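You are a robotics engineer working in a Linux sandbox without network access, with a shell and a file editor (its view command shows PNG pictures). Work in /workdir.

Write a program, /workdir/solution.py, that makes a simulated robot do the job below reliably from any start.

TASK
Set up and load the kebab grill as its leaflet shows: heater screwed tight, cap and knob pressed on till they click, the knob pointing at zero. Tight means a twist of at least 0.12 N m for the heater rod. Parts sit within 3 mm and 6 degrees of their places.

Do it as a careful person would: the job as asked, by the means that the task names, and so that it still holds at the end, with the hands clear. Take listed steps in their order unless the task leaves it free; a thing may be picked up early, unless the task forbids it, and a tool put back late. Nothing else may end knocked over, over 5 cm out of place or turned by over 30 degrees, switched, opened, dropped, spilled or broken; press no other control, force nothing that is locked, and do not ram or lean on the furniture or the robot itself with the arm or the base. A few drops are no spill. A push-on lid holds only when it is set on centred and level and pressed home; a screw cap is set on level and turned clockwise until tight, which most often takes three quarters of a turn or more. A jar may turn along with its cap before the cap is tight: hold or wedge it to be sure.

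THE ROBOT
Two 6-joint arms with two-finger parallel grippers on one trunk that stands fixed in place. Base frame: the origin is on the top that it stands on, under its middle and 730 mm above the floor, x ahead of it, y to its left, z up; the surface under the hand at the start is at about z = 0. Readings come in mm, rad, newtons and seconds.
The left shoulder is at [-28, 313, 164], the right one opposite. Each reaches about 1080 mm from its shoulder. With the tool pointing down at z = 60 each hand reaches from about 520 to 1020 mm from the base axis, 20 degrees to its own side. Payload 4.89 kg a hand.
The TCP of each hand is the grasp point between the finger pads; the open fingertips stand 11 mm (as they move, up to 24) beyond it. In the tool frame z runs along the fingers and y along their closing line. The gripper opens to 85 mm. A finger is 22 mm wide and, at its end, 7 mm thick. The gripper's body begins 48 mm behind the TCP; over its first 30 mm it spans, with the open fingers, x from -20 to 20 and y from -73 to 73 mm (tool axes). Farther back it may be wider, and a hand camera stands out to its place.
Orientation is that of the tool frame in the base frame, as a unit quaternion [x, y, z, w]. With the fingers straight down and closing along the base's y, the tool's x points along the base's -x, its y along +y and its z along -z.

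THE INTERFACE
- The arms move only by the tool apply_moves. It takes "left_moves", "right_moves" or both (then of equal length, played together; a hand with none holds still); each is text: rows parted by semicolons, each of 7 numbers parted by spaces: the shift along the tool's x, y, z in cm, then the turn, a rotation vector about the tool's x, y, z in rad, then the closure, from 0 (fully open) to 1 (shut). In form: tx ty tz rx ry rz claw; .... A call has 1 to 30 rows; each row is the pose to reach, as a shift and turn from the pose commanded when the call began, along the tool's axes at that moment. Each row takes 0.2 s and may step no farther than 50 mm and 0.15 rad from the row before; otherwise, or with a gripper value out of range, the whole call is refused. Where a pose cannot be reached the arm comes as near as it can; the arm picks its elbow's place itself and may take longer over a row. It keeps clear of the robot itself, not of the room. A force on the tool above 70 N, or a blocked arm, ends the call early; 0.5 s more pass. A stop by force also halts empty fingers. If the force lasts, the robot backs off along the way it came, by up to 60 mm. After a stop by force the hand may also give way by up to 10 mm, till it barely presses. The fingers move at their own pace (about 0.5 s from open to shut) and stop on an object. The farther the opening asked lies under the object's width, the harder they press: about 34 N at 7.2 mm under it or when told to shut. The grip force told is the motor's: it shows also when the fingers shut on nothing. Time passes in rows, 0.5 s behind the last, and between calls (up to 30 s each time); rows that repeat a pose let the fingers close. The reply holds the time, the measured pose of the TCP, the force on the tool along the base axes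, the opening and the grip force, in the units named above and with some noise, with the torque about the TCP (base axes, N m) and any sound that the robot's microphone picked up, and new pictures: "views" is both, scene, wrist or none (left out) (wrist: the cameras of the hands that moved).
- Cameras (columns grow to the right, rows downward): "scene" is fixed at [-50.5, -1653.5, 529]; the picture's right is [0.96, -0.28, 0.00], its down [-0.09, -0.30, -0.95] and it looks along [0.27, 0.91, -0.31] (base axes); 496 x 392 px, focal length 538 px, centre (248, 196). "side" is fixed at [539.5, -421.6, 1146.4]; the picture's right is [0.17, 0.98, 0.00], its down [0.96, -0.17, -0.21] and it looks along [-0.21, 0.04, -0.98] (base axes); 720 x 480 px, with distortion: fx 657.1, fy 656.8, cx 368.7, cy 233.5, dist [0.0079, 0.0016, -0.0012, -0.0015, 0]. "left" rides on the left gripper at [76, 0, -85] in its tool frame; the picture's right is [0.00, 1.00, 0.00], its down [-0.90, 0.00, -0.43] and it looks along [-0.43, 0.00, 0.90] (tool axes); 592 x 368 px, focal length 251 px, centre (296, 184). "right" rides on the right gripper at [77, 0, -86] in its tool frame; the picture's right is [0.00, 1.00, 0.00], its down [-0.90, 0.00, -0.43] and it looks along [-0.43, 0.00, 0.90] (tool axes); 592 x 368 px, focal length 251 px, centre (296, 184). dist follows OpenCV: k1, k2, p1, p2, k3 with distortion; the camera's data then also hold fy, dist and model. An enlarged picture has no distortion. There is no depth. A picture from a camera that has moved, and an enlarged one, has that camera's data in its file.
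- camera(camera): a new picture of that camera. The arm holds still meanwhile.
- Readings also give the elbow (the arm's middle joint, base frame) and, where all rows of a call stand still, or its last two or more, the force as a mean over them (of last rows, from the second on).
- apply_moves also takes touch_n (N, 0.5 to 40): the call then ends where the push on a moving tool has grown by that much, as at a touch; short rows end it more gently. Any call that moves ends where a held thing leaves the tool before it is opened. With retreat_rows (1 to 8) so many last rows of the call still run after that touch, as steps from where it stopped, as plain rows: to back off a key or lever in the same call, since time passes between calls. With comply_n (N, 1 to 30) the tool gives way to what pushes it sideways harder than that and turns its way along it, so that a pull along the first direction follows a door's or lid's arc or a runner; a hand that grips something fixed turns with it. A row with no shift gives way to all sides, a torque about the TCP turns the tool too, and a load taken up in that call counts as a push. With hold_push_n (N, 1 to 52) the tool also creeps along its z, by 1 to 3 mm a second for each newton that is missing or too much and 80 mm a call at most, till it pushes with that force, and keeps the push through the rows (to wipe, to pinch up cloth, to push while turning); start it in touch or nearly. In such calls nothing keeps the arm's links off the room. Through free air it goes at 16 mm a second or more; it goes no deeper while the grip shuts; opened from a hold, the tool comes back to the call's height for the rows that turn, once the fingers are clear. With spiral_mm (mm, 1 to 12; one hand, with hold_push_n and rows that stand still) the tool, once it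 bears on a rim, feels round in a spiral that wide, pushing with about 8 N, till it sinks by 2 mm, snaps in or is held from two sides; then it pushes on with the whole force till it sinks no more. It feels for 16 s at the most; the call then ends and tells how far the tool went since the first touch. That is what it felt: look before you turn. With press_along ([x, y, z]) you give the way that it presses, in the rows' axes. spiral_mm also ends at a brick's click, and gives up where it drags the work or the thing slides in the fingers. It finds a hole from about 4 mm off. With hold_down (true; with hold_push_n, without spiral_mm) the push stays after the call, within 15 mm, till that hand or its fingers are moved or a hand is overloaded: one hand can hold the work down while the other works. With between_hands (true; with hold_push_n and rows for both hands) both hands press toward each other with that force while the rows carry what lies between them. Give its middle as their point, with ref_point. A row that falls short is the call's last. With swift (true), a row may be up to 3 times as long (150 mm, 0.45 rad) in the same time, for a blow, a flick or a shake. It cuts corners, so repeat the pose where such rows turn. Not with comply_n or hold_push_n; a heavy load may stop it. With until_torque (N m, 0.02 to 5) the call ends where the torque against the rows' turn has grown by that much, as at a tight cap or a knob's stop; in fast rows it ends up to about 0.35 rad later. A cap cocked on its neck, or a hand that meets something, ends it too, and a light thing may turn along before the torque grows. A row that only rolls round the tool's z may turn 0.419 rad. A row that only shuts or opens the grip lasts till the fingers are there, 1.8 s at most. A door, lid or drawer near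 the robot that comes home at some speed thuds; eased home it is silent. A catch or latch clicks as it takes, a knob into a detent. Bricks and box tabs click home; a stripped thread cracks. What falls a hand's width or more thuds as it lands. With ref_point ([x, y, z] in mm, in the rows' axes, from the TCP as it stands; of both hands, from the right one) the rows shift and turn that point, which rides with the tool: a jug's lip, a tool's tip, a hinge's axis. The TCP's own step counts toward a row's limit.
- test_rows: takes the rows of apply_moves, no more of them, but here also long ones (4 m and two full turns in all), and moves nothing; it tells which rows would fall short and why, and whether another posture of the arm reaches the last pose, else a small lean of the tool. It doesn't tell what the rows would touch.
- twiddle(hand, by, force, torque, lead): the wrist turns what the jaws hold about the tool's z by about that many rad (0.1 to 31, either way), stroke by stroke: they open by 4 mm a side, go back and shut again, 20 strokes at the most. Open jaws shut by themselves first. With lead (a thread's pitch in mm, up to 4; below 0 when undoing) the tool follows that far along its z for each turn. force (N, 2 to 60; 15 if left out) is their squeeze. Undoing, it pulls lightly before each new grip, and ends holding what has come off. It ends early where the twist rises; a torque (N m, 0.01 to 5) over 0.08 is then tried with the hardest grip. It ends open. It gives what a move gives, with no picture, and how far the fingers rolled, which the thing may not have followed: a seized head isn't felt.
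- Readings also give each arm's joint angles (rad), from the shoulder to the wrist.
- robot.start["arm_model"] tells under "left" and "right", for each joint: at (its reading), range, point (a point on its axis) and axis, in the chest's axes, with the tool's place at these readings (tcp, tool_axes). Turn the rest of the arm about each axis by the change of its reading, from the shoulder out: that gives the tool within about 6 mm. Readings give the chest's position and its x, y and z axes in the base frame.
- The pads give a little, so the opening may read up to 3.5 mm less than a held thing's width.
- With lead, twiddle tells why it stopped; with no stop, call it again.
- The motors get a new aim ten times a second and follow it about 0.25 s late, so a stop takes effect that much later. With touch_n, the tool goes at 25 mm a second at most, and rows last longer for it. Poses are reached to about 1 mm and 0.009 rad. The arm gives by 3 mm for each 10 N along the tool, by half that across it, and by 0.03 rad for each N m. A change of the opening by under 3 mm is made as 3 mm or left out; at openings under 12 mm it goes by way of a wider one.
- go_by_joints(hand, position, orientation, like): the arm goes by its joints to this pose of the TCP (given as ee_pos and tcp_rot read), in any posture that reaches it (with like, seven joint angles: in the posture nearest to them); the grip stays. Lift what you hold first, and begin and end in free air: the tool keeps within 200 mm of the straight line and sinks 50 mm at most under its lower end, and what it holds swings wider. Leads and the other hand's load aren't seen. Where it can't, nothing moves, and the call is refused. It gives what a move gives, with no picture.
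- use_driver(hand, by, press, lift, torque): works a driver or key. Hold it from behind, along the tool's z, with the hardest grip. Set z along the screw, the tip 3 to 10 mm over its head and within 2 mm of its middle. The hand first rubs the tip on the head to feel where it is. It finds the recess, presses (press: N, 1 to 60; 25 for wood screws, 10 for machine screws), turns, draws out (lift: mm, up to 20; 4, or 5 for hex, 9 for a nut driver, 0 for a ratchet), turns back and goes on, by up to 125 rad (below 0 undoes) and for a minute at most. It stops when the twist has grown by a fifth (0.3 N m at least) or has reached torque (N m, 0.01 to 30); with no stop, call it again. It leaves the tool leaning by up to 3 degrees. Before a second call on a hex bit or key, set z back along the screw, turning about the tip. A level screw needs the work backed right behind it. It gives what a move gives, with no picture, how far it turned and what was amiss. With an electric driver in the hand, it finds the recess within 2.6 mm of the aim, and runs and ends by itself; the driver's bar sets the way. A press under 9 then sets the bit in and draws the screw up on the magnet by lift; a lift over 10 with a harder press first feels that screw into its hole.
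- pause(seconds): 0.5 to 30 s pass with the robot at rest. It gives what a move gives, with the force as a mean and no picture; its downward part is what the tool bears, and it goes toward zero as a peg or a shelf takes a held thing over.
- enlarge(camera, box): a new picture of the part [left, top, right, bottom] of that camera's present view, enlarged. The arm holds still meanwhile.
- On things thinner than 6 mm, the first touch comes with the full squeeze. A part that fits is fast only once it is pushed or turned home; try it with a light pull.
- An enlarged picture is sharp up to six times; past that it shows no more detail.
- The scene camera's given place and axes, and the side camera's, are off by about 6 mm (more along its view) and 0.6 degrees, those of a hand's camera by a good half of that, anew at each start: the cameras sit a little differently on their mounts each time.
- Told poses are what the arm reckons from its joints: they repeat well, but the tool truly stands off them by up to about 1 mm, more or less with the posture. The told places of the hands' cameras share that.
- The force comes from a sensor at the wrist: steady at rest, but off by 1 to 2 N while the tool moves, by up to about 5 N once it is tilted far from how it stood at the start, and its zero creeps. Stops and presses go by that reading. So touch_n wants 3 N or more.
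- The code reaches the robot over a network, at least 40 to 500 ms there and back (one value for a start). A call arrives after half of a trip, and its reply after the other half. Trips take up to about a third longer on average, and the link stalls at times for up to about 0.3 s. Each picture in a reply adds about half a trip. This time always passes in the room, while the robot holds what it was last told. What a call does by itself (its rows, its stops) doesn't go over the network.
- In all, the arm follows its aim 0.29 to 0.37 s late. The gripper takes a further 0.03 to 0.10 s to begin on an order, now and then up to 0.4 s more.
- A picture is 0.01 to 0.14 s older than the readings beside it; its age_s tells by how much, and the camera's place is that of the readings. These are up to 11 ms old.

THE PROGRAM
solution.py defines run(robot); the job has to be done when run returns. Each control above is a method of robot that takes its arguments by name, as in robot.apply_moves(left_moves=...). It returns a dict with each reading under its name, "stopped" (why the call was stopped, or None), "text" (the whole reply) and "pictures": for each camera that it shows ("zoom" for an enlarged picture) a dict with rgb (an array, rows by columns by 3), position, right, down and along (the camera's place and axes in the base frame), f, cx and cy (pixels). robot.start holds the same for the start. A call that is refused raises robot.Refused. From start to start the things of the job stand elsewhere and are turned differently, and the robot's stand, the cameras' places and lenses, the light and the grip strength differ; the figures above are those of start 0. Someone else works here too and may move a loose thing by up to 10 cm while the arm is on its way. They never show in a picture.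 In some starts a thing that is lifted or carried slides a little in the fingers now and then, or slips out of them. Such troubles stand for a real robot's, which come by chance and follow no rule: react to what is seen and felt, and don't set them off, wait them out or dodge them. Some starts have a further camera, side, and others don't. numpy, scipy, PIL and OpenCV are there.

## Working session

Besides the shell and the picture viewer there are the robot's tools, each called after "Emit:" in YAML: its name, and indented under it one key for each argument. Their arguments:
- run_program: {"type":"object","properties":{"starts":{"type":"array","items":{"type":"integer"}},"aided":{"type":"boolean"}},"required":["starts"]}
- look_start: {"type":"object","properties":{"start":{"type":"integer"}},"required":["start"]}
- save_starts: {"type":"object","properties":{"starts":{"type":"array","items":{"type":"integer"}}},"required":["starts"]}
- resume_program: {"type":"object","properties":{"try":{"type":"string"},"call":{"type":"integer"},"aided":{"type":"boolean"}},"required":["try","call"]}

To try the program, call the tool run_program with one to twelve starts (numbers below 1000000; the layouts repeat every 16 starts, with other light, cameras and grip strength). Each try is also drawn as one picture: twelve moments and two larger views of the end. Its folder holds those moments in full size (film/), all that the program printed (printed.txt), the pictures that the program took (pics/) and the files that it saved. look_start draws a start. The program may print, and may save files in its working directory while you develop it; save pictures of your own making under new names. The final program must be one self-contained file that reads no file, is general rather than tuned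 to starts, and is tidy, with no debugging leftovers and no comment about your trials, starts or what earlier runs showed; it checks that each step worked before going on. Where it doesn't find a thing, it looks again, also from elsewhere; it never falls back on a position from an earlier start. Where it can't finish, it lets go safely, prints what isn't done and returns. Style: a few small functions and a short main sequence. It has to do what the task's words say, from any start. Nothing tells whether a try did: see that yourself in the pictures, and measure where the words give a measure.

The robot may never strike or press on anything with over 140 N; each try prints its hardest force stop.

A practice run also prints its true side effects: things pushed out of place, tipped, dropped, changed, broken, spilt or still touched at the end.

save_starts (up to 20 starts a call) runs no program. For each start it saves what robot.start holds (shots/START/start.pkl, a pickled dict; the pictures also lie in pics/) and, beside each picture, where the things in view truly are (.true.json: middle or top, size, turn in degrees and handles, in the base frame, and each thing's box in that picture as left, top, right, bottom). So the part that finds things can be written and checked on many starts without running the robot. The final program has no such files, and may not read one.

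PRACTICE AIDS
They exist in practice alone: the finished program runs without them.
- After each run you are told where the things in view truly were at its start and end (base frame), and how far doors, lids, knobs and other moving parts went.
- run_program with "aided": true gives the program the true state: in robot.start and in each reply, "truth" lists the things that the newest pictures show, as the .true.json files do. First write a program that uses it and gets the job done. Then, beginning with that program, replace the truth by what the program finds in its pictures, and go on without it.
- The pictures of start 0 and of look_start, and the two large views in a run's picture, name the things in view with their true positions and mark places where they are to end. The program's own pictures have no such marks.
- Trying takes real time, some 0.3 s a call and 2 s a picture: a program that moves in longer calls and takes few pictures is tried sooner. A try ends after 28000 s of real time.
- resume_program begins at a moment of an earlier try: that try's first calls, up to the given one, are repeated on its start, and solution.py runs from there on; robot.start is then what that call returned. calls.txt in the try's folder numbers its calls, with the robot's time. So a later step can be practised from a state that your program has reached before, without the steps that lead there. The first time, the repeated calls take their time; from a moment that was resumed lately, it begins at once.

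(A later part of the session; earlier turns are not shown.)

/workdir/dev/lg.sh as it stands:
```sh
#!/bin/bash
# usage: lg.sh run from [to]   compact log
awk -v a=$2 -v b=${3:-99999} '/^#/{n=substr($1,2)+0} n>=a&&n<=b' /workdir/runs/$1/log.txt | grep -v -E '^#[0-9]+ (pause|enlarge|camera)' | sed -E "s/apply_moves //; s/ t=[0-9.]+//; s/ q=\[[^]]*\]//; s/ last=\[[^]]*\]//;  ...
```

```bash
cd /workdir; cat src/60_plan.py src/70_hand.py
```

```text
# ---------------------------------------------------------------- planning a part's way

@dataclass
class Hold:
    """A family of grips across a part's axis; in each list the best comes first."""
    width: float                # between the pads
    levels: tuple               # how far along the part the pads reach
    tilts: tuple                # of the tool against the part, in degrees; above 0 the camera is low
    beyond: tuple = (11.5,)     # how far the pads reach past the part's axis
    play: tuple = (16,)         # how much wider than the part the hand opens
    cost: float = 0

    def styles(self):
        """Rows of level, tilt, beyond, play, width and cost."""
        choices = self.levels, rad(self.tilts), self.beyond, self.play
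        costs = self.cost + grid(*(np.arange(len(values)) for values in choices)) @ (0.2, 0.4, 0.5, 1)
        return np.c_[grid(*choices), np.full(len(costs), self.width), costs]


@dataclass
class Handling:
    """How a kind is seated; the first hold is the one for that, the others only serve to move it."""
    seats: np.ndarray           # in the grill's frame
    mouth: float                # how far above its seat the part meets the grill
    force: float                # of the grip
    holds: list


ACROSS, BACKWARDS = (90, -90, 65, -65), (115, -115, 135, -135)
HANDLING = {
    HEATER: Handling(shift([PLATE * Z]), 12, 50, [
        Hold(25.6, (116,), (0, 20, -20, 45, -45)), Hold(25.6, (112,), ACROSS, (9, 6)),
        Hold(20.4, (65, 40), ACROSS, (9, 6))]),
    TUBE: Handling(shift([PLATE * Z]), 146, 35, [
        Hold(46.4, (106,), (0, 20, -20, 45, -45, 55), (13,)),
        Hold(46.4, (57, 85, 25), ACROSS + BACKWARDS, (12, 7), (16, 8))]),
    CAP: Handling(shift([CAP_LEVEL * Z]), 12, 50, [
        Hold(22.2, (8,), (0, 15, -15, 30, -30)), Hold(22.2, (8,), (45, -45, 65, -65), (9,))]),
    CUP: Handling(shift(PEGS + PLATE * Z), 26, 28, [
        Hold(52, (8,), (12, 20, 0, 30, -20, -35), play=(14, 8)), Hold(52, (4,), (45, -45, 60, -60), (9,), (14, 8)),
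        Hold(52, (13.5,), (135, -135), (9,), (14, 8))]),
    SKEWER: Handling(shift(PEGS + PLATE * Z), 26, 22, [
        Hold(16, (145,), (40, 34), (12, 9.5), (14, 7)), Hold(16, (145, 155), ACROSS, (11, 8), (14, 7)),
        Hold(30, (75, 60, 90, 45, 102), ACROSS + BACKWARDS[:2], (11, 7, 4), (11, 5), 4)]),
    KNOB: Handling(shift([31.5 * Z - SHAFT_OUT * X]), 11, 50, [
        Hold(28, (4,), (0, 15, -15, 30, -30, 45, -45, 60, -60), (10.5,), (16, 8)),
        Hold(28, (-2,), ACROSS, (10, 6, 3), (16, 8)), Hold(28, (14,), (135, -135), (10,), (16, 8))])}
RISE, CUP_DROP, DETOUR, PATIENCE = 75, 11, 100, 12
SPINS = turn(Z, circle(24))


def raised(tools, rises):
    """Tool poses on the way up from a grip; the first 20 mm of it run along the pads, which may lean sideways."""
    y, rises = tools[..., :3, 1], np.asarray(rises)[..., None]
    drift = -y * (1, 1, 0) * y[..., 2:] / np.maximum(1 - y[..., 2:] ** 2, 0.5)
    return shift(rises * Z + np.minimum(rises, 20) * drift) @ tools


@dataclass
class Leg:
    """One carry: the arm, the tool's pose in the part's frame, the openings on and around it, and the part's goal."""
    cost: float
    arm: Arm
    grip: np.ndarray
    width: float
    opening: float
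    goal: np.ndarray


@dataclass
class Grips:
    """Some ways to hold a part, as poses of the tool in the part's frame; each may be spun around the part."""
    poses: np.ndarray
    widths: np.ndarray
    openings: np.ndarray
    costs: np.ndarray

    def some(self, numbers):
        return Grips(*(values[numbers] for values in vars(self).values()))

    def tools(self, T):
        """The tool's poses for a part at T, by grip and spin."""
        return T @ SPINS @ self.poses[:, None]

    def rate_for(self, world, arm, T, top):
        """The costs at a part at T, for a hand that comes down from `top` above it; infinite where it cannot."""
        tools, rises = self.tools(T), np.r_[0, 10, np.linspace(20, top, int(top / 35) + 1)]
        reach = shift(np.outer(fingertip(self.widths) - fingertip(self.openings), Z))
        q = joints_for(arm.side, raised(tools, rises[:, None, None]) @ reach[:, None])
        low, high = arm.yaw_range(arm.yaw_towards(world.grill.middle), world.solids())
        usable = (np.abs(np.diff(q, axis=0)).max((0, 3)) < 0.5) & (low < q[0, ..., 0]) & (q[0, ..., 0] < high)
        usable &= (tools[..., 2, 2] < 0.1) & (np.abs(tools[..., 2, 1]) < 0.55)
        strain = (((q[0] - LIMITS.mean(1)) / np.ptp(LIMITS, axis=1) * 2) ** 4).sum(-1)
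        costs = np.where(usable, 2 * strain + self.costs[:, None], np.inf)
        for tool in arm.failed:
            costs += 8 * (norm(tools - tool, axis=-2)[..., 1:] < (0.4, 0.3, 15)).all(-1)
        distance = world.obstacles(arm) if usable.any() else None
        for level, opening in product(q, np.unique(self.openings)):
            chosen = np.isfinite(costs) & (self.openings == opening)[:, None]
            if chosen.any():
                gaps, radii = arm.gaps(level[chosen], distance, opening)
                crowding = np.exp(-np.maximum(gaps, 0) / (2 + 0.25 * radii)) @ np.sqrt(radii) / 12
                costs[chosen] += np.where(gaps.min(1) > 0.3, crowding, np.inf)
        return costs

    def rate(self, world, T, top=RISE):
        """The costs by arm, grip and spin."""
        return np.stack([self.rate_for(world, arm, T, top) for arm in world.arms])

    def leg(self, world, start, end, goal, keyed=False):
        """The cheapest carry, from the costs at its two ends; a keyed part may not spin at its goal."""
        totals = start + (end if keyed else end.min(-1, keepdims=True))
        arm, k, spin = np.unravel_index(totals.argmin(), totals.shape)
        goal = goal if keyed else goal @ SPINS[end[arm, k].argmin()] @ inv(SPINS[spin])
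        return Leg(totals.min(), world.arms[arm], SPINS[spin] @ self.poses[k], self.widths[k], self.openings[k], goal)

    def on_the_spot(self, world, T):
        """The best grip on a part that is to stay where it is."""
        costs = self.rate(world, T)
        return self.leg(world, costs, costs, T, True)


def grips_of(holds):
    level, tilt, beyond, play, widths, costs = np.vstack([hold.styles() for hold in holds]).T
    sin, cos = np.sin(tilt), np.cos(tilt)
    tips = np.c_[np.sign(tilt) * (beyond - 11 * np.abs(cos)), 0 * tilt, level + 11 * np.abs(sin) * np.sign(cos)]
    poses = shift(tips) @ DOWN @ turn(Y, -tilt) @ shift(np.outer(-fingertip(widths), Z))
    return Grips(poses, widths, widths + play, costs)


def hover_height(kind):
    return HANDLING[kind].mouth + 22


def seat_costs(world, kind, seat):
    """The grips with which a kind is seated, and their costs at a seat; those with a blocked view cost more."""
    grips, T = grips_of(HANDLING[kind].holds[:1]), world.grill.T @ seat
    costs = grips.rate(world, shift(CUP_DROP * Z * (kind is CUP)) @ T, max(hover_height(kind), RISE))
    if kind is SKEWER:
        eyes = at(shift(hover_height(kind) * Z) @ grips.tools(T) @ CAMERA)
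        lines = np.array([np.linspace(eyes, at(T) + z * Z, 12)[:-3] for z in (60, 100, 140)])
        placed = np.vstack([part.solids() for part in world.parts if part.placed])
        costs += 12 * (cylinder_distance(lines, placed) < 8).any(1).mean(0)
    return grips, costs


def presses(kind):
    """The ways to press on a part's top with the shut fingertips."""
    return grips_of([Hold(0, (kind.length + 6,), (0, 15, -15, 30, -30), (20,), (0,))])


@contextmanager
def loaded(world, T, last):
    """Lets the world hold nothing but the grill, at T, with all parts up to those of a kind on their seats."""
    real, kinds = (world.grill, world.parts), list(HANDLING)[:list(HANDLING).index(last) + 1]
    world.grill = Part(GRILL, T)
    world.parts = [world.grill] + [Part(kind, T @ seat) for kind in kinds for seat in HANDLING[kind].seats]
    yield
    world.grill, world.parts = real


def knob_cost(world, T):
    """What it would cost to seat the knob and to press it, with the grill at T and all else in place."""
    seat = HANDLING[KNOB].seats[0]
    with loaded(world, T, SKEWER):
        return max(seat_costs(world, KNOB, seat)[1].min(), presses(KNOB).rate(world, T @ seat).min())


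def can_wait(world, part):
    """Whether a part will still be easy to get at when the others of its kind are on the grill."""
    with loaded(world, world.grill.T, part.kind):
        return grips_of(HANDLING[part.kind].holds).rate(world, part.T).min() < 8


def stand_cost(world, step, angle):
    """The cost of the knob after a step and a turn of the grill, with that of the move and of what it would graze."""
    way = shift(np.outer([0.5, 1], step)) @ world.grill.T @ turn(Z, [angle / 2, angle])
    rim = np.vstack([(p.x, p.y, 7) + p.outer * ring(32) for p in GRILL.pieces if p.low == 0])
    points, others = apply(way, rim), np.vstack([MAST] + [part.solids() for part in world.besides(world.grill)])
    gaps = np.minimum(cylinder_distance(points, others), world.room.distance(points))
    return knob_cost(world, way[1]) + np.maximum(8 - gaps, 0).sum() / 10 + norm(step) / 40 + 2 * abs(angle)


def free_places(world, part):
    """Poses in which a part could be put down on level ground, well clear of all else, the handiest first."""
    kind, middle = part.kind, world.grill.middle
    stands = kind is not SKEWER and (part.upright or kind is not HEATER)
    attitudes = list(SPINS[::2 if kind in (KNOB, TUBE) else 24]) if stands else []
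    attitudes += list(lying(kind, 12)) if kind is SKEWER or not part.upright else []
    spots = grid(np.arange(130, 560, 30), middle[1] + np.arange(-480, 540, 30), [0])
    poses = (shift(spots)[:, None] @ np.array(attitudes)).reshape(-1, 4, 4)
    spheres = Part(kind, np.eye(4)).spheres()
    centres, radius = apply(poses, spheres[:, :3]), spheres[0, 3]
    rim = (centres[:, :, None] + (radius + 8) * ring(4)).reshape(len(poses), -1, 3)
    heights = np.maximum(np.maximum(world.floor.height(rim), world.room.height(rim)), 0)
    others = np.vstack([MAST, FEET] + [other.solids() for other in world.besides(part)])
    level = np.flatnonzero((np.ptp(heights, axis=1) < 1) & (heights[:, 0] <= world.BOARD))
    level = level[[cylinder_distance(centres[k], others).min() > radius + 20 for k in level]]
    poses = shift(np.outer(heights[level, 0], Z)) @ poses[level]
    way = sum(norm(at(poses @ kind.middle) - end, axis=1) for end in (part.middle, middle))
    return poses[np.argsort(way + 600 * ~world.scanned(rim[level]).all(1) + 400 * rng.random(len(way)))]


def relay_leg(world, part, seat):
    """The cheapest carry to a free place, if possible one from where the part can be taken to its seat."""
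    seating, end = seat_costs(world, part.kind, seat)
    moving = grips_of(HANDLING[part.kind].holds)
    start = moving.rate(world, part.T)
    best = np.argsort(start.min((0, 2)))[:16]
    moving, start, legs, keyed = moving.some(best), start[:, best], [], part.kind is KNOB
    for place in free_places(world, part)[:200] if np.isfinite(start).any() else ():
        second = seating.leg(world, seating.rate(world, place), end, place, keyed).cost
        if second < np.inf or sum(leg.cost >= DETOUR for leg in legs) < 25:
            first = moving.leg(world, start, moving.rate(world, place), place, keyed and place[2, 2] > 0.5)
            unseen = not world.scanned(Part(part.kind, place).outline()).all()
            first.cost += min(second, DETOUR * (2 - place[2, 2])) + 3 * unseen
            legs += [first] if first.cost < np.inf else []
        if sum(leg.cost < DETOUR for leg in legs) >= 10:
            break
    if not legs:
        world.doubt_ground(part)
        raise Trouble(f'no way to move the {part.kind.name}')
    return min(legs, key=lambda leg: leg.cost)


def way_down(world, arm):
    """The carry that takes a held part to a free place, as it is held now."""
    grips = Grips(inv(arm.grasp)[None], np.array([arm.width]), np.array([arm.width + 10]), np.zeros(1))
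    for place in [*free_places(world, arm.held)[:200], arm.held.T]:
        costs = grips.rate_for(world, arm, place, RISE)[0]
        if costs.min() < 20:
            break
    return Leg(costs.min(), arm, grips.poses[0], arm.width, grips.openings[0], place @ SPINS[costs.argmin()])


def sidestep(world, part):
    """A small level step that takes a part away from what stands close beside it, if anything does."""
    steps, spheres = np.vstack([np.zeros(3), 3 * ring(8)]), part.spheres()
    others = np.vstack([MAST, FEET] + [other.solids() for other in world.besides(part)])
    gaps = cylinder_distance(spheres[:, :3] + steps[:, None] + 10 * Z, others) - spheres[:, 3]
    return steps[np.argmax(np.minimum(gaps.min(1), 4) - norm(steps, axis=1) / 3)]


def burden(world, part):
    """How much of the other loose parts lies on top of a part."""
    solids = part.solids()
    points = np.linspace(solids[:, :3], solids[:, 3:6], 4)[None] + np.outer([12, 24, 36], Z)[:, None, None]
    others = np.vstack([MAST] + [other.solids() for other in world.besides(part) if not other.placed])
    return (cylinder_distance(points, others) < 0.5 * solids[:, 6] + 1).any(0).sum()


# ---------------------------------------------------------------- handling a part

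def at_rest(fit, views, others, levels):
    """A new fit for a part that stands or lies flat at one of these heights, unless the views speak against it."""
    kind, up = fit.kind, round(fit.T[2, 2])
    axis = up * Z if up else unit(axis_of(fit.T) * (1, 1, 0))
    bottom = fit.middle[2] - (kind.length / 2 if up else kind.radius)
    middle = fit.middle + min(np.subtract(levels, bottom), key=abs) * Z
    level = Part(kind, pointing(axis, middle) @ inv(kind.middle))
    level = refine(level, views, 3, 0.02, others, (1, 1, 0, 0, 0, not up), shift(middle), 3)
    nearly = axis @ axis_of(fit.T) > np.cos(rad(7 if up else 3.5))
    note('  rest', fit.score, level.score, bottom, axis_of(fit.T))
    if min(levels) - 8 < bottom < max(levels) + 4 and (nearly or level.score > 0.9 * fit.score):
        return Part(kind, level.T, 1.1 * max(fit.score, level.score))
    return Part(kind, pointing(axis_of(fit.T), at(fit.T)), fit.score)


def fit_closely(world, part, views):
    """A part's pose from close views; a small one is tried in all its attitudes."""
    kind, others, guesses = part.kind, world.besides(part), [part.T]
    if kind.length < 30:
        guesses += [shift(part.middle - at(T @ kind.middle)) @ T for group in attitudes_of(kind) for T in group]
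    swing = 0.06 if kind in (HEATER, TUBE) else 0.2
    levels = [PLATE] if norm((part.middle - world.grill.middle)[:2]) < GRILL.radius else [0, world.BOARD]
    fits = [at_rest(refine(Part(kind, T), views, 9, swing, others, rounds=6), views, others, levels) for T in guesses]
    sunk = cylinder_distance(np.array([fit.middle for fit in fits]), world.grill.solids()[:2]) < 0
    over = np.array([fit.T[2, 2] < -0.5 and kind is not KNOB for fit in fits])
    return fits[np.argmax([fit.score for fit in fits] * np.select([sunk, over], [0.1, 0.7], 1))]


def from_aside(turns):
    """A wish to look straight down at first, and from another side with every turn after that."""
    wanted = axis_of(turn(Z, 2.4 * turns) @ turn(Y, 0.35 * (turns > 0)) @ DOWN)
    return lambda sights: 20 * (1 - axis_of(sights) @ wanted)


def close_views(world, part):
    """Two views of a part from close by, and the point that they are aimed at."""
    middle = at(part.T @ shift(0.65 * part.kind.length * Z))
    return world.look(middle, 250, [330 if part.kind.length > 100 else 220], wish=from_aside(part.tries - 1)), middle


def inspect(world, part):
    """Measures a loose part and the ground around it from close by; a part that is not there is struck off."""
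    kind, (views, middle) = part.kind, close_views(world, part)
    fit = fit_closely(world, part, views)
    note('inspect', kind.name, at(fit.T), axis_of(fit.T), fit.score, 'moved', norm(fit.middle - part.middle))
    if fit.score < STOCK[kind][1]:
        world.lose(part)
        world.mirages.append(part)
        raise Trouble(f'a {kind.name} is not where it was seen')
    part.T, part.score = fit.T, fit.score
    world.scan_closely(*views, middle)
    if kind is KNOB:
        find_mark(world, part, views)


def find_mark(world, knob, views):
    """Turns the knob's frame so that its z comes out of the marked end and its x runs along the mark."""
    over = knob.T @ shift(KNOB.length * Z) @ DOWN
    for T in sorted([knob.T, over], key=lambda T: -T[2, 2]):
        if abs(T[2, 2]) < 0.8:
            wanted = unit(axis_of(T) + Z)
            views = world.look(knob.middle, 220, [150], base=0, wish=lambda sights: 30 * (1 + axis_of(sights) @ wanted))
        angle = mark_angle(T, views)
        if angle is not None or T[2, 2] < -0.8 and (T is knob.T or knob.tries > 2):
            knob.T = T @ turn(Z, angle or 0)
            return
    raise Trouble("the knob's mark does not show")


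def hover_over(part, leg):
    """Takes the hand, opened for a grip, above a part."""
    if leg.cost == np.inf:
        raise Trouble(f'the {part.kind.name} is out of reach')
    leg.arm.other.rest()
    leg.arm.grip(leg.opening)
    leg.arm.travel(joints_for(leg.arm.side, raised(part.T @ leg.grip, RISE)))


def reach_for(world, part, leg):
    """Checks from above that the part is still there, and takes the open hand down around it."""
    arm, name = leg.arm, part.kind.name
    with arm.trying(part.T @ leg.grip):
        hover_over(part, leg)
        view = arm.photo(part.outline(), 110)
        seen = refine(part, [view], 4, 0.03, world.besides(part), (1, 1, 0, 0, 0, not part.upright), shift(part.middle))
        note('check', name, seen.score, seen.middle - part.middle)
        if seen.score < 0.6 * STOCK.get(part.kind, (1, 0.25))[1] or norm(seen.middle - part.middle) > 5:
            raise Trouble(f'the {name} has been moved')
        part.T = seen.T
        if not arm.glide(raised(part.T @ leg.grip, 20), 5, touch_n=6)['stopped']:
            arm.glide(part.T @ leg.grip, 2, touch_n=4)
        if norm(at(arm.T) - at(part.T @ leg.grip)) > 4:
            raise Trouble(f'the fingers met something beside the {name}')


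def lift(arm, offsets):
    """Takes the held part up through these offsets, and says whether it came freely; if not, sets it back."""
    start = arm.T
    stopped = arm.move(shift(offsets) @ start, touch_n=10)['stopped']
    caught = (stopped or arm.read('ft_force')[2] < -10) and in_hand(arm)
    if caught:
        arm.glide(start)
    return not caught


def pick_up(world, part, leg):
    arm, step = leg.arm, sidestep(world, part)
    reach_for(world, part, leg)
    arm.close_on(leg.width, HANDLING[part.kind].force)
    grasp, start = inv(arm.T) @ part.T, arm.T
    arm.held, arm.grasp = part, pointing(axis_of(grasp) * (1, 0, 1), at(grasp) * (1, 0, 1), grasp[:3, 0])
    world.clicked = False
    with arm.trying(part.T @ leg.grip):
        check_grip(arm)
        if not lift(arm, step + np.outer([3, 7, 12], Z)):
            let_go(arm, leg.opening)
            raise Trouble(f'the {part.kind.name} is caught')
        check_grip(arm)
    arm.glide(shift(RISE * Z) @ start, 15)
    check_grip(arm)


def in_hand(arm):
    return -4.5 < arm.read('opening') - arm.width < 3 and arm.read('gripper_force') > 4


def check_grip(arm):
    if not in_hand(arm):
        raise Trouble(f'the {arm.held.kind.name} is not in the hand')


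def back_off(arm, rise=RISE):
    arm.move(raised(arm.T, np.linspace(0, rise, 8)[1:]))


def let_go(arm, opening, rise=RISE):
    """Opens the hand and takes it up; gives the part that it held."""
    part = arm.held
    if part:
        part.T, arm.held = arm.holding().T, None
    arm.grip(opening)
    back_off(arm, rise)
    return part


def put_down(leg):
    """Takes the held part to the leg's goal and sets it down there."""
    arm, tool = leg.arm, leg.goal @ leg.grip
    with arm.trying(tool):
        arm.travel(joints_for(arm.side, raised(tool, RISE)))
    check_grip(arm)
    if not arm.glide(shift(18 * Z) @ tool, 5, touch_n=5)['stopped']:
        arm.glide(shift(-1 * Z) @ tool, 1.5, touch_n=3)
    check_grip(arm)
    let_go(arm, leg.opening)


def fit_in_hand(arm, view, others):
    """The held part's pose: much as it was gripped, unless the view clearly says that it has slid between the pads."""
    held, pads = arm.holding(), arm.T @ shift((fingertip(arm.width) - 11) * Z)
    firm = (1, 0.6, 0.1, 0.2, 1 if held.kind is SKEWER else 0.3, 0.1)
    fits = [refine(held, [view], 1.5, 0.02, others, firm, pads, 3, 0.2)]
    for pivot in (0, -0.17, 0.17, -0.35, 0.35):
        slid = Part(held.kind, pads @ turn(Y, pivot) @ inv(pads) @ held.T)
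        fits.append(refine(slid, [view], 4, 0.08, others, (1, 0.3, 1, 0.1, 1, 0.1), pads, 5, 0.2))
    slides = inv(pads) @ np.array([fit.T for fit in fits]) @ inv(held.T) @ pads
    likely = np.exp(-(norm(at(slides), axis=1) / 16) ** 2 - dot(rotvec(slides), rotvec(slides))) * ([1.3] + [1] * 5)
    note('  hand', *[x for j in (0, 1 + np.argmax((likely * [f.score for f in fits])[1:])) for x in (fits[j].score, at(slides[j]), np.degrees(rotvec(slides[j])), '*' * int(j == np.argmax(likely * [f.score for f in fits])))])
    return fits[np.argmax(likely * [fit.score for fit in fits])]


def sight_seat(world, arm, seat):
    """Measures the held part and the grill in one view; gives the part's pose now and at its seat."""
    kind = arm.held.kind
    check_grip(arm)
    pegs = apply(world.grill.T, PEGS + PEG_TOP * Z)
    pegs = pegs[np.argsort(norm(pegs - at(world.grill.T @ seat) + 60 * arm.T[:3, 0], axis=1))[:2]]
    view = arm.photo(np.vstack([arm.holding().outline(), at(world.grill.T @ seat), pegs]), 150)
    others = [part for part in world.parts if part is not arm.held and part is not world.grill]
    held = fit_in_hand(arm, view, others)
    grill = Part(world.grill_kind(), world.grill.T)
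    grill = refine(grill, [view], 4, 0.01, others + [held], (1, 1, 0, 0, 0, 1), grill.T)
    note('line_up', kind.name, 'grill', grill.score, at(grill.T) - at(world.grill.T))
    if min(held.score, grill.score) < 0.1:
        raise Trouble(f'the {kind.name} or its seat does not show')
    twist = kind is KNOB and mark_angle(held.T, [view])
    note('  twist', twist and np.degrees(twist))
    if twist and abs(twist) > 0.2:
        held.T = held.T @ turn(Z, twist)
    arm.grasp = inv(arm.T) @ held.T
    world.move_grill(grill.T)
    goal = world.grill.T @ seat
    return held.T, goal if kind is KNOB else pointing(Z, at(goal), held.T[:3, 0])


def line_up(world, arm, seat, height):
    """Brings the held part to a height right above its seat; gives the tool's pose at the seat."""
    for _ in range(4):
        now, goal = sight_seat(world, arm, seat)
        tool = goal @ inv(arm.grasp)
        q = joints_for(arm.side, shift(np.outer([height, CUP_DROP * (arm.held.kind is CUP)], Z)) @ tool)
        if arm.clearance(q, world.obstacles(arm), arm.width).min() < -4:
            raise Trouble(f'the {arm.held.kind.name} has slid too far in the hand')
        steady(arm, shift(height * Z) @ tool)
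        if norm((at(now) - at(goal))[:2]) < 3 and norm(rotvec(goal @ inv(now))) < 0.04:
            return tool
    raise Trouble(f'the {arm.held.kind.name} could not be lined up')


def steady(arm, tool):
    """Takes the tool to a pose, and corrects what it still lacks, as it counts at the held part's lower end."""
    for _ in range(3):
        if arm.glide(tool, 6, touch_n=8)['stopped']:
            raise Trouble(f'the {arm.held.kind.name} met something')
        if norm(at((arm.T - tool) @ arm.grasp)[:2]) < 0.4:
            break


def height_over(arm, tool):
    return (at(arm.T) - at(tool))[2]


def lower(arm, tool, depth=0.0, force=5):
    """Lowers the tool gently towards a pose, or a depth beyond it; gives how far above it the tool has stopped."""
    gap = height_over(arm, tool)
    while gap + depth > 0.5:
        gap = max(gap - 55, -depth)
        if arm.glide(shift(gap * Z) @ tool, 2, touch_n=force)['stopped']:
            break
    note('gap', height_over(arm, tool))
    return height_over(arm, tool)


def press(arm, force, rows=2, **options):
    """Pushes straight down with a force."""
    return arm.play(np.zeros((rows, 6)), hold_push_n=force, press_along=(-arm.T[2, :3]).tolist(), **options)
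```

```bash
cd /workdir; cat src/80_steps.py; cat dev/go.sh dev/build.sh; ls runs | tail -20
```

```text
# ---------------------------------------------------------------- seating and fastening

def expect_depth(arm, tool, most):
    note('depth', at(arm.T) - at(tool))
    check_grip(arm)
    if height_over(arm, tool) > most:
        raise Trouble(f'the {arm.held.kind.name} does not go down')


def seat_heater(world, arm, seat):
    """Sets the heater on its thread; a hand that holds it from above also makes sure that the thread catches."""
    tool = line_up(world, arm, seat, 19)
    lower(arm, tool, -8)
    press(arm, 8)
    if axis_of(arm.T)[2] < -0.995:
        arm.play(np.outer(np.linspace(0.2, 1, 5), np.eye(6)[5]) * min(1.6, 2.8 - abs(arm.q[5])), hold_push_n=6)
        here = arm.T
        arm.glide(shift(5 * Z) @ here, 1, touch_n=6)
        note('pull', height_over(arm, here))
        if height_over(arm, here) > 3:
            raise Trouble("the heater's thread has not caught")
        arm.glide(here)
    check_grip(arm)


def seat_tube(world, arm, seat):
    """Lowers the tube over the heater and then over the socket."""
    lower(arm, line_up(world, arm, seat, 160), -19)
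    tool = line_up(world, arm, seat, 19)
    if lower(arm, tool, 2) > 4:
        press(arm, 10, spiral_mm=4)
    expect_depth(arm, tool, 3)


def seat_on_pin(world, arm, seat):
    """Sets the cap or the knob loosely on its pin."""
    tool = line_up(world, arm, seat, HANDLING[arm.held.kind].mouth + 7)
    if lower(arm, tool, 2) > 4:
        press(arm, 9, spiral_mm=4)
    expect_depth(arm, tool, 4.5)


def seat_cup(world, arm, seat):
    """Lowers a cup over its peg until the fingers are just above the other cups."""
    tool = line_up(world, arm, seat, HANDLING[CUP].mouth + 6)
    if lower(arm, tool, -CUP_DROP, 3) > CUP_DROP + 4:
        press(arm, 8, spiral_mm=4)
    expect_depth(arm, tool, CUP_DROP + 4)


def seat_skewer(world, arm, seat):
    """Lowers a skewer's point into its peg."""
    tool = line_up(world, arm, seat, HANDLING[SKEWER].mouth + 7)
    lower(arm, tool, 12, 3)
    expect_depth(arm, tool, 10)


def screw_tight(world, heater, seat):
    """Turns the heater from above until the twist has risen to more than is asked."""
    heater.T = world.grill.T @ seat @ shift((heater.T[2, 3] - PLATE) * Z)
    leg = grips_of(HANDLING[HEATER].holds[:1]).some([0]).on_the_spot(world, heater.T)
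    reach_for(world, heater, leg)
    for _ in range(4):
        text = world.call('twiddle', hand=leg.arm.side, by=20, force=25, torque=TIGHT, lead=2.4)['text']
        leg.arm.closure = 1 - leg.arm.read('opening') / 85
        if 'rose to the torque' in text:
            let_go(leg.arm, leg.opening, 60)
            return leg.arm
    raise Trouble('the heater does not come tight')


def press_home(world, part, seat):
    """Presses the cap or the knob on with the shut fingertips, harder and harder until it clicks."""
    part.T = world.grill.T @ seat
    leg = presses(part.kind).on_the_spot(world, part.T)
    arm, tool = leg.arm, part.T @ leg.grip
    with arm.trying(tool):
        hover_over(part, leg)
        arm.glide(shift(12 * Z) @ tool, 5, touch_n=6)
        if -9 < lower(arm, tool, 10) < 0:
            for force in (15, 25, 35, 45, 52):
                if not world.clicked:
                    press(arm, force, 8)
        let_go(arm, 0, 60)
        if not world.clicked:
            raise Trouble(f'the {part.kind.name} does not click')
    part.clicked_on = True
    arm.grip(44)


def set_knob(world, knob, seat):
    """Presses the knob on, and turns it until its mark points at zero."""
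    if not knob.clicked_on:
        press_home(world, knob, seat)
    grips = grips_of(HANDLING[KNOB].holds[:1])
    for attempt in range(10):
        goal = world.grill.T @ seat
        angle = mark_angle(goal, world.look(knob.middle, 200, [130], base=0, wish=from_aside(attempt)))
        note('mark', angle and np.degrees(angle))
        if angle is not None and abs(angle) < rad(2):
            return
        if angle is not None:
            knob.T, strokes = goal @ turn(Z, angle), turn(Z, np.linspace(0, -np.clip(angle, -0.5, 0.5), 9)[1:])
            leg = grips.leg(world, grips.rate(world, knob.T), grips.rate(world, knob.T @ strokes[-1]), goal, True)
            reach_for(world, knob, leg)
            leg.arm.close_on(leg.width, 25)
            leg.arm.move(knob.T @ strokes @ inv(knob.T) @ leg.arm.T, until_torque=0.4)
            let_go(leg.arm, leg.opening)
    raise Trouble('the knob does not point at zero')


TIGHT = 0.2
SEATING = {HEATER: seat_heater, TUBE: seat_tube, CAP: seat_on_pin,
           CUP: seat_cup, SKEWER: seat_skewer, KNOB: seat_on_pin}
FASTENING = {HEATER: screw_tight, CAP: press_home, KNOB: set_knob}


def sits(world, part, seat, above=6):
    """Whether a part is where it can only be if it is on its seat."""
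    local = inv(world.grill.T @ seat) @ part.T
    return norm(at(local)[:2]) < 6 and -6 < local[2, 3] < above and local[2, 2] > np.cos(rad(7))


def shows_seated(world, part, seat, views):
    goal = Part(part.kind, world.grill.T @ seat)
    fit = refine(goal, views, 6, 0.06, world.besides(part), (0.1, 0.1, part.kind is not SKEWER, 1, 1, 0), goal.T, 5)
    note('confirm', part.kind.name, fit.score, at(fit.T) - at(goal.T), np.degrees(rotvec(inv(goal.T) @ fit.T)))
    return fit.score > 0.6 * STOCK[part.kind][1] and sits(world, fit, seat)


def finish(world, part, seat, arm=None):
    """Fastens a part that is on its seat; unless it has clicked, looks at it from the arm's place or farther off."""
    if part.kind in FASTENING:
        arm = FASTENING[part.kind](world, part, seat)
    part.T = world.grill.T @ seat
    if not (part.clicked_on or arm and shows_seated(world, part, seat, [arm.photo(part.outline(), 120)])):
        outward = unit(unit(at(part.T) - at(world.grill.T) - PLATE * Z) + Z)
        views = world.look(part.middle, 250, [300], wish=lambda sights: 20 * (1 + axis_of(sights) @ outward))
        if not shows_seated(world, part, seat, views):
            raise Trouble(f'the {part.kind.name} does not sit right')
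    part.placed = True


def install(world, part, leg, seat):
    """Carries a part to its seat, seats it and lets go."""
    arm, hover = leg.arm, hover_height(part.kind)
    pick_up(world, part, leg)
    with arm.trying(leg.goal @ leg.grip):
        arm.travel(joints_for(arm.side, shift(hover * Z) @ leg.goal @ leg.grip))
        for attempt in range(3):
            try:
                SEATING[part.kind](world, arm, seat)
                break
            except Trouble as trouble:
                note('again:', trouble)
                check_grip(arm)
                rise = max(0, hover - height_over(arm, leg.goal @ inv(arm.grasp)))
                if not lift(arm, np.linspace(0, rise * Z, 8)[1:]):
                    break
                if attempt == 2:
                    raise
    let_go(arm, leg.opening, 60)
    finish(world, part, seat, arm)


def set_aside(world, part, seat):
    """Moves a part to a free place; ground that is known only from afar is looked at first."""
    for _ in range(4):
        leg = relay_leg(world, part, seat)
        there = Part(part.kind, leg.goal)
        note('relay', leg.cost, leg.arm.side, axis_of(leg.grip), at(leg.goal), axis_of(leg.goal))
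        if world.scanned(there.outline()).all():
            pick_up(world, part, leg)
            return put_down(leg)
        world.scan_closely(*world.look(there.middle, 250, [380]), there.middle)
    raise Trouble(f'no free place for the {part.kind.name}')


# ---------------------------------------------------------------- working through the leaflet

def peg_leg(world, peg, way):
    """The best grip on one of the grill's pegs that closes along a way, both in the grill's frame."""
    grips, T = grips_of([Hold(15, (PLATE + 6,), (0, 15, -15, 30, -30), (11,))] * 2), world.grill.T
    grips.poses = pointing(Z, peg, np.cross(way, Z)) @ turn(Z, np.repeat(circle(2), 5)) @ grips.poses
    costs = np.where(np.arange(len(SPINS)) > 0, np.inf, grips.rate(world, T))
    return grips.leg(world, costs, costs, T @ shift(way), True)


def drag_grill(world, goal):
    """Takes the bare grill by the peg that has the longest way to go, and drags that one to its place."""
    grill, move = world.grill, inv(world.grill.T) @ goal
    legs = [peg_leg(world, peg, way) for peg, way in zip(PEGS, apply(move, PEGS) - PEGS)]
    leg = min(legs, key=lambda leg: leg.cost - norm(at(leg.goal) - at(grill.T)))
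    reach_for(world, grill, leg)
    leg.arm.close_on(leg.width, 20)
    leg.arm.glide(leg.goal @ leg.grip, 2, touch_n=25)
    let_go(leg.arm, leg.opening)
    check_grill(world, np.linspace(0, rotvec(move)[2], 5))


def make_room(world):
    """Turns and shifts the grill a little, if it stands so that no hand could get at the knob once it is loaded."""
    T = world.grill.T
    note('knob cost', knob_cost(world, T))
    if knob_cost(world, T) < 6.5:
        return
    moves = product([0 * Z, *20 * ring(8)], rad([0, 12, -12, 19, -19, 24, -24]))
    step, angle = min(moves, key=lambda move: stand_cost(world, *move))
    goal = shift(step) @ T @ turn(Z, angle)
    note('stand', step, np.degrees(angle), knob_cost(world, goal), stand_cost(world, step, angle))
    for _ in range(7):
        try:
            if norm(apply(world.grill.T - goal, PEGS), axis=1).max() > 5:
                drag_grill(world, goal)
        except Trouble as trouble:
            note('!!', world.robot.n, trouble)
            empty_hands(world)
            check_grill(world, np.linspace(0, rotvec(inv(world.grill.T) @ goal)[2], 5))
    note('== stand', at(world.grill.T) - at(T), np.degrees(rotvec(inv(T) @ world.grill.T)), knob_cost(world, world.grill.T), world)


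def open_seats(world, kind):
    """The seats of a kind that are still empty, those far from the shoulders and the waiting parts first."""
    taken = [at(part.T) for part in world.all(kind) if part.placed]
    seats = [s for s in HANDLING[kind].seats if all(norm(at(world.grill.T @ s) - place) > 20 for place in taken)]
    shoulders = [arm.base for arm in world.arms]
    waiting = [part.middle for part in world.loose(kind)] or [world.grill.middle]

    def remoteness(seat):
        place = at(world.grill.T @ seat)
        return 3 * norm(place - shoulders, axis=1).min() + norm(place - waiting, axis=1).min()
    return sorted(seats, key=remoteness, reverse=True)


def on_the_grill(world):
    """The loose parts that reach over the grill's plate."""
    room = cylinder(at(world.grill.T) + PLATE * Z, at(world.grill.T) + 250 * Z, 106)[None]
    loose = [part for part in world.parts if not part.placed]
    return [part for part in loose if cylinder_distance(part.spheres()[:, :3], room).min() < 0]


def verify(world, sightings):
    """Takes into the stock what is still missing of these sightings, if it also shows from close by."""
    for sighting in (sighting for sighting in sightings if world.missing(sighting.kind)):
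        with suppress(Trouble):
            part = fit_closely(world, sighting, close_views(world, sighting)[0])
            note('inspect?', part.kind.name, at(sighting.T), sighting.score, at(part.T), part.score)
            if part.score > STOCK[part.kind][1] * (1.4 if part.kind.clear else 1) and not overlap(part, world.parts):
                world.parts.append(part)
                world.map_room()
            else:
                world.mirages.append(sighting)


def look_for(world, kind, hints, most):
    """Searches the table for missing parts, in so many places at most, beginning near the hints."""
    places = grid(np.arange(60, 600, 170), world.grill.middle[1] + np.arange(-660, 700, 220), [0])
    places = sorted([*(np.multiply(hints, (1, 1, 0))), *places], key=lambda p: norm((p - hints)[:, :2], axis=1).min())
    for middle in places[:most]:
        if not world.missing(kind):
            return
        with suppress(Trouble):
            views = world.look(middle, 380, [600], wish=from_aside(world.searches))
            note('look_for', kind.name, middle)
            verify(world, detect(kind, views, middle[:2] + [[-190], [190]], world.parts, 2, world.credit))
    world.searches += 1


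def next_part(world, kind):
    """The loose part to be moved next: one that is in the way, else one of the kind that lies free and cannot wait."""
    while world.lost:
        part = world.lost.pop()
        look_for(world, part.kind, [part.middle], 5)
    middle = np.r_[np.mean(usual_box(world, kind), 0), 0]
    feet = [arm.base + 110 * unit(middle - arm.base) for arm in world.arms]
    look_for(world, kind, [middle] + feet, 7 if world.loose(kind) else 30)
    choice = on_the_grill(world) or world.loose(kind)
    if not choice:
        raise Trouble(f'a {kind.name} was not found')
    urgent = [part for part in choice if not can_wait(world, part)]

    def rank(part):
        delay = min(burden(world, part), 3) or -2 * (part in urgent)
        return part.tries + delay, min(norm(part.middle - other.middle) for other in urgent or [world.grill])
    return min(choice, key=rank)


def advance(world, kind):
    """Does the next thing towards filling a seat of a kind."""
    part = next_part(world, kind)
    seats = open_seats(world, part.kind)
    if part.clicked_on:
        return finish(world, part, seats[0])
    part.tries += 1
    if part.tries > 2:
        middle = part.middle if part.tries % 2 else world.grill.middle
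        with suppress(Trouble):
            world.see_through(*world.look(middle, 520, [760], wish=from_aside(part.tries)), middle)
    for _ in range(3):
        inspect(world, part)
        for seat in seats if part.kind is kind else ():
            if sits(world, part, seat, 15 if kind is HEATER else 6) and (kind not in FASTENING or part.tries % 2 == 0):
                return finish(world, part, seat)
        seat = next((s for s in seats if seat_costs(world, part.kind, s)[1].min() < np.inf), seats[0])
        grips, end = seat_costs(world, part.kind, seat)
        if part.kind is kind and end.min() == np.inf and not on_the_grill(world):
            raise Trouble(f"the {kind.name}'s seat is out of reach")
        leg = grips.leg(world, grips.rate(world, part.T), end, world.grill.T @ seat, kind is KNOB)
        note('leg', leg.cost, leg.arm.side, axis_of(leg.grip), leg.opening)
        if part.kind is kind and leg.cost < np.inf:
            return install(world, part, leg, seat)
        set_aside(world, part, seat)
        if part.kind is not kind or on_the_grill(world):
            break


def empty_hands(world):
    """Puts down what is still held, strikes off what has slipped out, and takes the hands up."""
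    for arm in world.arms:
        if arm.held and in_hand(arm):
            put_down(way_down(world, arm))
        elif arm.held:
            world.lose(let_go(arm, max(arm.read('opening'), arm.width) + 8))
        elif at(arm.T)[2] < 250:
            back_off(arm)


def fill(world, kind):
    """Fills all seats of a kind; after a trouble it tidies up and goes on, unless many moves have filled none."""
    idle, trouble = 0, None
    while open_seats(world, kind):
        left = len(open_seats(world, kind))
        try:
            if trouble:
                empty_hands(world)
                check_grill(world)
            trouble = None
            advance(world, kind)
        except Trouble as error:
            trouble = error
            note('!!', world.robot.n, trouble)
        idle = idle + 1 if len(open_seats(world, kind)) == left else 0
        note('==', kind.name, len(open_seats(world, kind)), world)
        if idle > PATIENCE:
            raise trouble or Trouble(f'no {kind.name} gets to its seat')


def stand_clear(world):
    """Lets go of whatever is held, at the worst by lowering it until it touches, and takes both arms out of the way."""
    with suppress(Trouble):
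        empty_hands(world)
    for arm in world.arms:
        with suppress(Trouble):
            if arm.held:
                lower(arm, arm.T, at(arm.T)[2])
                let_go(arm, arm.width + 10)
            arm.rest()


def find_tube(world, views):
    """Checks the likeliest sightings of the tube from close by, as much else looks like clear glass from afar."""
    box = usual_box(world, TUBE)
    verify(world, detect(TUBE, views, box, world.parts, 5, world.credit))
    look_for(world, TUBE, [np.r_[np.mean(box, 0), 0]], 12)


def get_ready(world):
    """Raises the hands, measures their strength, surveys the table (twice if need be) and makes sure of the tube."""
    for arm in world.arms:
        arm.glide(shift(100 * Z) @ arm.T, 30)
        arm.grip(0)
        arm.strength = arm.read('gripper_force')
        note('strength', arm.strength)
        arm.grip(85)
    yaws = [arm.q[0] for arm in world.arms]
    try:
        views = survey(world, yaws)
    except Trouble as trouble:
        note('!!', world.robot.n, 'survey', trouble)
        views = survey(world, yaws)
    find_tube(world, views)


def run(robot):
    world = World(robot)
    try:
        get_ready(world)
        note('== stock', [len(world.all(kind)) for kind in STOCK], world)
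        make_room(world)
        for kind in HANDLING:
            fill(world, kind)
    except Trouble as trouble:
        print(f'Stopped: {trouble}.')
    stand_clear(world)
    missing = {kind.name: world.missing(kind) + len(world.loose(kind)) for kind in HANDLING}
    missing = ', '.join(f'{count} x {name}' for name, count in missing.items() if count)
    print(f'Not in place: {missing}.' if missing else 'The grill is set up and loaded.')
#!/bin/bash
# go.sh [run call]: dev build, optionally resuming from a checkpoint
cd /workdir; if [ -n "$1" ]; then echo "RESUME='/workdir/runs/$1/ck_$2.pkl'"; else echo "RESUME=None"; fi > tmp/resume.py
dev/build.sh dev/log.py dev/ck.py tmp/resume.py ${MAIN:-dev/m_try.py}; echo "def note(*a): pass" >> dev/lib.py; (cd tmp; python3 -c "import sys; sys.path.insert(0,'..'); import solution")
#!/bin/bash
# usage: build.sh [extra files...]  -> solution.py
cd /workdir; cat src/[0-8]*.py "$@" > solution.py; cat src/[0-8]*.py > dev/lib.py
048_start124
049_start128
049_start129
049_start133
049_start136
049_start140
049_start141
050_start129
051_start130
051_start131
051_start134
051_start144
051_start145
051_start152
052_start132
052_start135
052_start137
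052_start138
052_start139
052_start142
```

```bash
cd /workdir/dev; cat s.sh t.sh c.sh; ./s.sh 052; ls ../runs/052_start138 | head -30
```

```text
#!/bin/bash
# s.sh run-prefix: troubles of each try
for r in /workdir/runs/$1*; do echo "$(basename $r): $(grep -E '^== stock' $r/log.txt | cut -c10-27) relays $(grep -c '^relay' $r/log.txt) last $(grep '^==' $r/log.txt | tail -1)"; grep -E '^(!!|again|Traceback)|heard: thud' $r/log.txt | sed -E 's/^(#[0-9]+).*heard: thud.*/\1 THUD/; s/the (left|right) arm was held up: stopped in row [0-9]+ \([a-z ]*\): /\1 HELD /; s/; the commanded.*//; s/^!! //; s/the //g' | cut -c1-70 | uniq -c | sed -E 's/^ +1 //; s/^ +([0-9]+) /\1x /' | tr '\n' ';' | cut -c1-${W:-700}; echo; done
#!/bin/bash
# t.sh run from [to]: terse trace
awk -v a=$2 -v b=${3:-99999} '/^#/{n=substr($1,2)+0} n>=a&&n<=b&&/^(!!|==|relay|leg|inspect|look_for|again|mark|grill)/' /workdir/runs/$1/log.txt | sed -E 's/, /,/g; s/np.float64//g; s/array//g; s/([0-9]{2,})\.[0-9]+/\1/g; s/(\.[0-9])[0-9]+/\1/g; s/-0\.0/0/g; s/\.0\b//g; s/inspect /i /; s/skewer/sk/; s/ moved.*//; s/leg inf.*/INF/' | tr '\n' ';' | cut -c1-${W:-1500}; echo
#!/bin/bash
W=${W:-600} /workdir/dev/lg.sh "$@" | sed -E "s/,'press_along': \[[^]]*\]//; s/\{'touch_n': ([0-9]+)\}/T\1/; s/the force on the tool changed.*/TOUCH/; s/; the commanded pose.*//; s/stopped in row ([0-9]+) \([a-z ]*\)/stop\1/; s/ hardest press of base.*//" | cut -c1-${C:-190}
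052_start132: [1, 1, 1, 8, 1, 8] relays 8 last == knob 0 1063 2487
197 fingers met something beside cap;208 a cap is not where it was seen;513 no way to move skewer;829 fingers met something beside skewer;897 a skewer is not where it was seen;

052_start135: [1, 1, 1, 8, 1, 8] relays 5 last == knob 0 1087 2507
again: cup does not go down;967 right HELD held thing left tool;

052_start137: [1, 1, 1, 8, 1, 8] relays 8 last == knob 0 1064 2444
222 cap is not in hand;again: cup does not go down;

052_start138: [1, 1, 1, 8, 1, 8] relays 16 last == knob 0 1495 3402
684 no way to move skewer;#731 THUD;731 skewer is not in hand;831 fingers met something beside skewer;847 fingers met something beside skewer;870 fingers met something beside skewer;887 fingers met something beside skewer;1160 skewer is not in hand;1185 no way to move skewer;1201 fingers met something beside skewer;1226 fingers met something beside skewer;#1277 THUD;1277 right HELD held thing left tool;1377 fingers met something beside skewer;

052_start139: [1, 1, 1, 8, 1, 8] relays 10 last == knob 0 1040 2210
200 cap is not in hand;

052_start142: [1, 1, 1, 8, 1, 8] relays 12 last == knob 0 1195 2544
359 cup is not in hand;again: cup does not go down;782 fingers met something beside skewer;802 fingers met something beside skewer;1026 a skewer is not where it was seen;

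calls.txt
ck_1040.pkl
ck_1098.pkl
ck_1135.pkl
ck_1160.pkl
ck_1185.pkl
ck_1201.pkl
ck_1226.pkl
ck_1277.pkl
ck_1356.pkl
ck_1377.pkl
ck_1449.pkl
ck_1495.pkl
ck_171.pkl
ck_290.pkl
ck_334.pkl
ck_374.pkl
ck_409.pkl
ck_439.pkl
ck_470.pkl
ck_503.pkl
ck_537.pkl
ck_568.pkl
ck_601.pkl
ck_635.pkl
ck_673.pkl
ck_684.pkl
ck_731.pkl
ck_816.pkl
ck_831.pkl
```

```bash
cd /workdir/dev; W=4000 ./t.sh 052_start138 760 1000; W=2500 C=200 ./c.sh 052_start138 818 850
```

```text
i sk [430,47,14] [-1,0,0] 0.3;leg 6.2 left [-0.6,-0.1,-0.7] 30;== sk 7 816 1907;i sk [202,-679,24] [0.2,0.9,0] 0.3;INF;relay 19 right [-0.9,-0.2,0] [477,65,14] [-0.8,-0.5,0];!! 831 the fingers met something beside the sk;== sk 7 831 1943;grill 0.5 [-0.7,-0.8,0] 0;i sk [204,-679,24] [0.2,0.9,0] 0.3;INF;relay 19 right [-0.9,-0.2,0] [537,-54,14] [-0.8,0.5,0];!! 847 the fingers met something beside the sk;== sk 7 847 1982;grill 0.5 [-0.7,-1.2,0] 0;i sk [203,-678,24] [0.2,0.9,0] 0.3;INF;relay 21 right [-0.9,0,0.4] [447,65,14] [-0.8,-0.5,0];!! 870 the fingers met something beside the sk;== sk 7 870 2033;grill 0.5 [-0.5,-0.6,0] 0;i sk [379,-698,11] [-0.6,0.7,0.1] 0.4;INF;relay 7.3 right [-1,0,0] [447,65,14] [-0.8,-0.5,0];!! 887 the fingers met something beside the sk;== sk 7 887 2071;grill 0.5 [-0.6,-0.8,0] 0;i sk [295,-743,14] [0.9,0.3,0] 0.4;INF;relay 6.1 right [-1,0,0] [477,65,14] [-0.8,-0.5,0];i sk [475,62,14] [-0.8,-0.5,0] 0.3;leg 3.2 left [-0.6,0.1,-0.7] 30;== sk 6 946 2209;i sk [72,-882,9.6] [0.7,0.6,0.1] 0.3;leg 4.5 right [-0.5,-0.3,-0.7] 30;== sk 5 983 2293;i sk [320,-922,14] [0,1,0] 0.4;INF;relay 8.7 right [-0.9,-0.2,0] [519,-11,14] [-1,0,0];

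#818 left  rows=20 p=[194.3,298.3,655.9] F=[-0.5,-0.6,0.2] M=[0.12,-0.05,-0.01] o=30.1 g=0.1
#819 right  rows=18 p=[324.2,-279.3,449.3] F=[0.1,0.6,0.5] M=[-0.12,0.04,0.03] o=85.1 g=0.2
#820 right  rows=17 p=[243.5,-635.8,192.7] F=[0.6,1.0,0.3] M=[-0.16,0.11,0.05] o=85.1 g=0.1
#823 right  rows=4 p=[295.9,-605.6,191.5] F=[0.3,0.9,0.1] M=[-0.17,0.07,0.03] o=85.1 g=0.0
  rest 0.34 0.34 10.47 [0.26,0.97,0.0]
inspect skewer [202.91,-679.24,24.6] [0.26,0.97,0.0] 0.37 moved 14.94
leg inf left [0.64,0.0,-0.77] 30.0
relay 19.46 right [-0.97,-0.26,-0.0] [477.29,65.13,14.6] [-0.87,-0.5,0.0]
#826 right  rows=1 p=[295.7,-605.5,191.4] F=[0.2,1.0,0.3] M=[-0.19,0.05,0.04] o=35.6 g=0.1
#827 right  rows=9 p=[234.3,-598.8,115.3] F=[0.7,0.9,0.3] M=[-0.16,0.12,0.05] o=35.3 g=0.0
check skewer 0.32 [0.08,-0.28,0.0]
#830 right T6 rows=12 p=[234.2,-598.9,60.4] F=[0.4,0.5,0.3] M=[-0.09,0.09,0.05] o=35.3 g=0.1
#831 right T4 rows=11 p=[234.1,-599.0,59.9] F=[0.6,1.0,0.4] M=[-0.18,0.13,0.06] o=35.3 g=0.0 | stop2: TOUCH
!! 831 the fingers met something beside the skewer
== skewer 7 831 1943
#832 right  rows=7 p=[239.1,-599.6,135.0] F=[0.5,0.3,-0.3] M=[-0.08,0.12,0.01] o=35.6 g=0.1
#833 right  rows=11 p=[337.3,-483.8,327.9] F=[0.4,0.9,-0.3] M=[-0.16,0.07,0.01] o=35.6 g=0.2
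#834 right  rows=1 p=[337.2,-483.6,327.6] F=[0.7,0.7,-0.3] M=[-0.14,0.11,0.02] o=85.1 g=0.0
grill 0.54 [-0.7,-0.8,-0.0] -0.03
#837 right  rows=13 p=[229.3,-585.7,182.3] F=[1.2,0.6,0.3] M=[-0.11,0.18,0.01] o=85.1 g=0.0
#840 right  rows=4 p=[259.4,-534.4,178.5] F=[0.7,0.4,0.1] M=[-0.07,0.1,0.0] o=85.1 g=0.0
  rest 0.32 0.32 10.25 [0.25,0.97,0.01]
inspect skewer [204.13,-679.64,24.6] [0.25,0.97,0.0] 0.35 moved 0.85
leg inf left [0.64,0.0,-0.77] 30.0
relay 19.24 right [-0.97,-0.26,-0.0] [537.29,-54.12,14.6] [-0.87,0.5,0.0]
#843 right  rows=1 p=[259.6,-533.7,178.7] F=[0.9,0.7,0.5] M=[-0.11,0.15,-0.01] o=41.2 g=0.0
#844 right  rows=18 p=[236.0,-599.2,114.7] F=[0.4,0.4,0.3] M=[-0.1,0.09,0.04] o=41.2 g=0.1
check skewer 0.29 [-0.08,1.96,0.0]
#847 right T6 rows=11 p=[235.4,-597.6,63.9] F=[0.2,0.9,1.4] M=[-0.13,0.1,0.04] o=41.2 g=0.1 | stop11: TOUCH
!! 847 the fingers met something beside the skewer
== skewer 7 847 1982
#848 right  rows=7 p=[240.3,-598.3,138.8] F=[0.5,0.4,-0.2] M=[-0.09,0.11,0.01] o=41.2 g=0.1
#849 right  rows=13 p=[309.5,-383.8,328.0] F=[0.7,0.3,-0.3] M=[-0.09,0.11,-0.03] o=41.2 g=0.1
#850 right  rows=1 p=[309.4,-384.0,327.9] F=[1.0,0.5,-0.2] M=[-0.09,0.14,-0.05] o=85.1 g=0.1
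```

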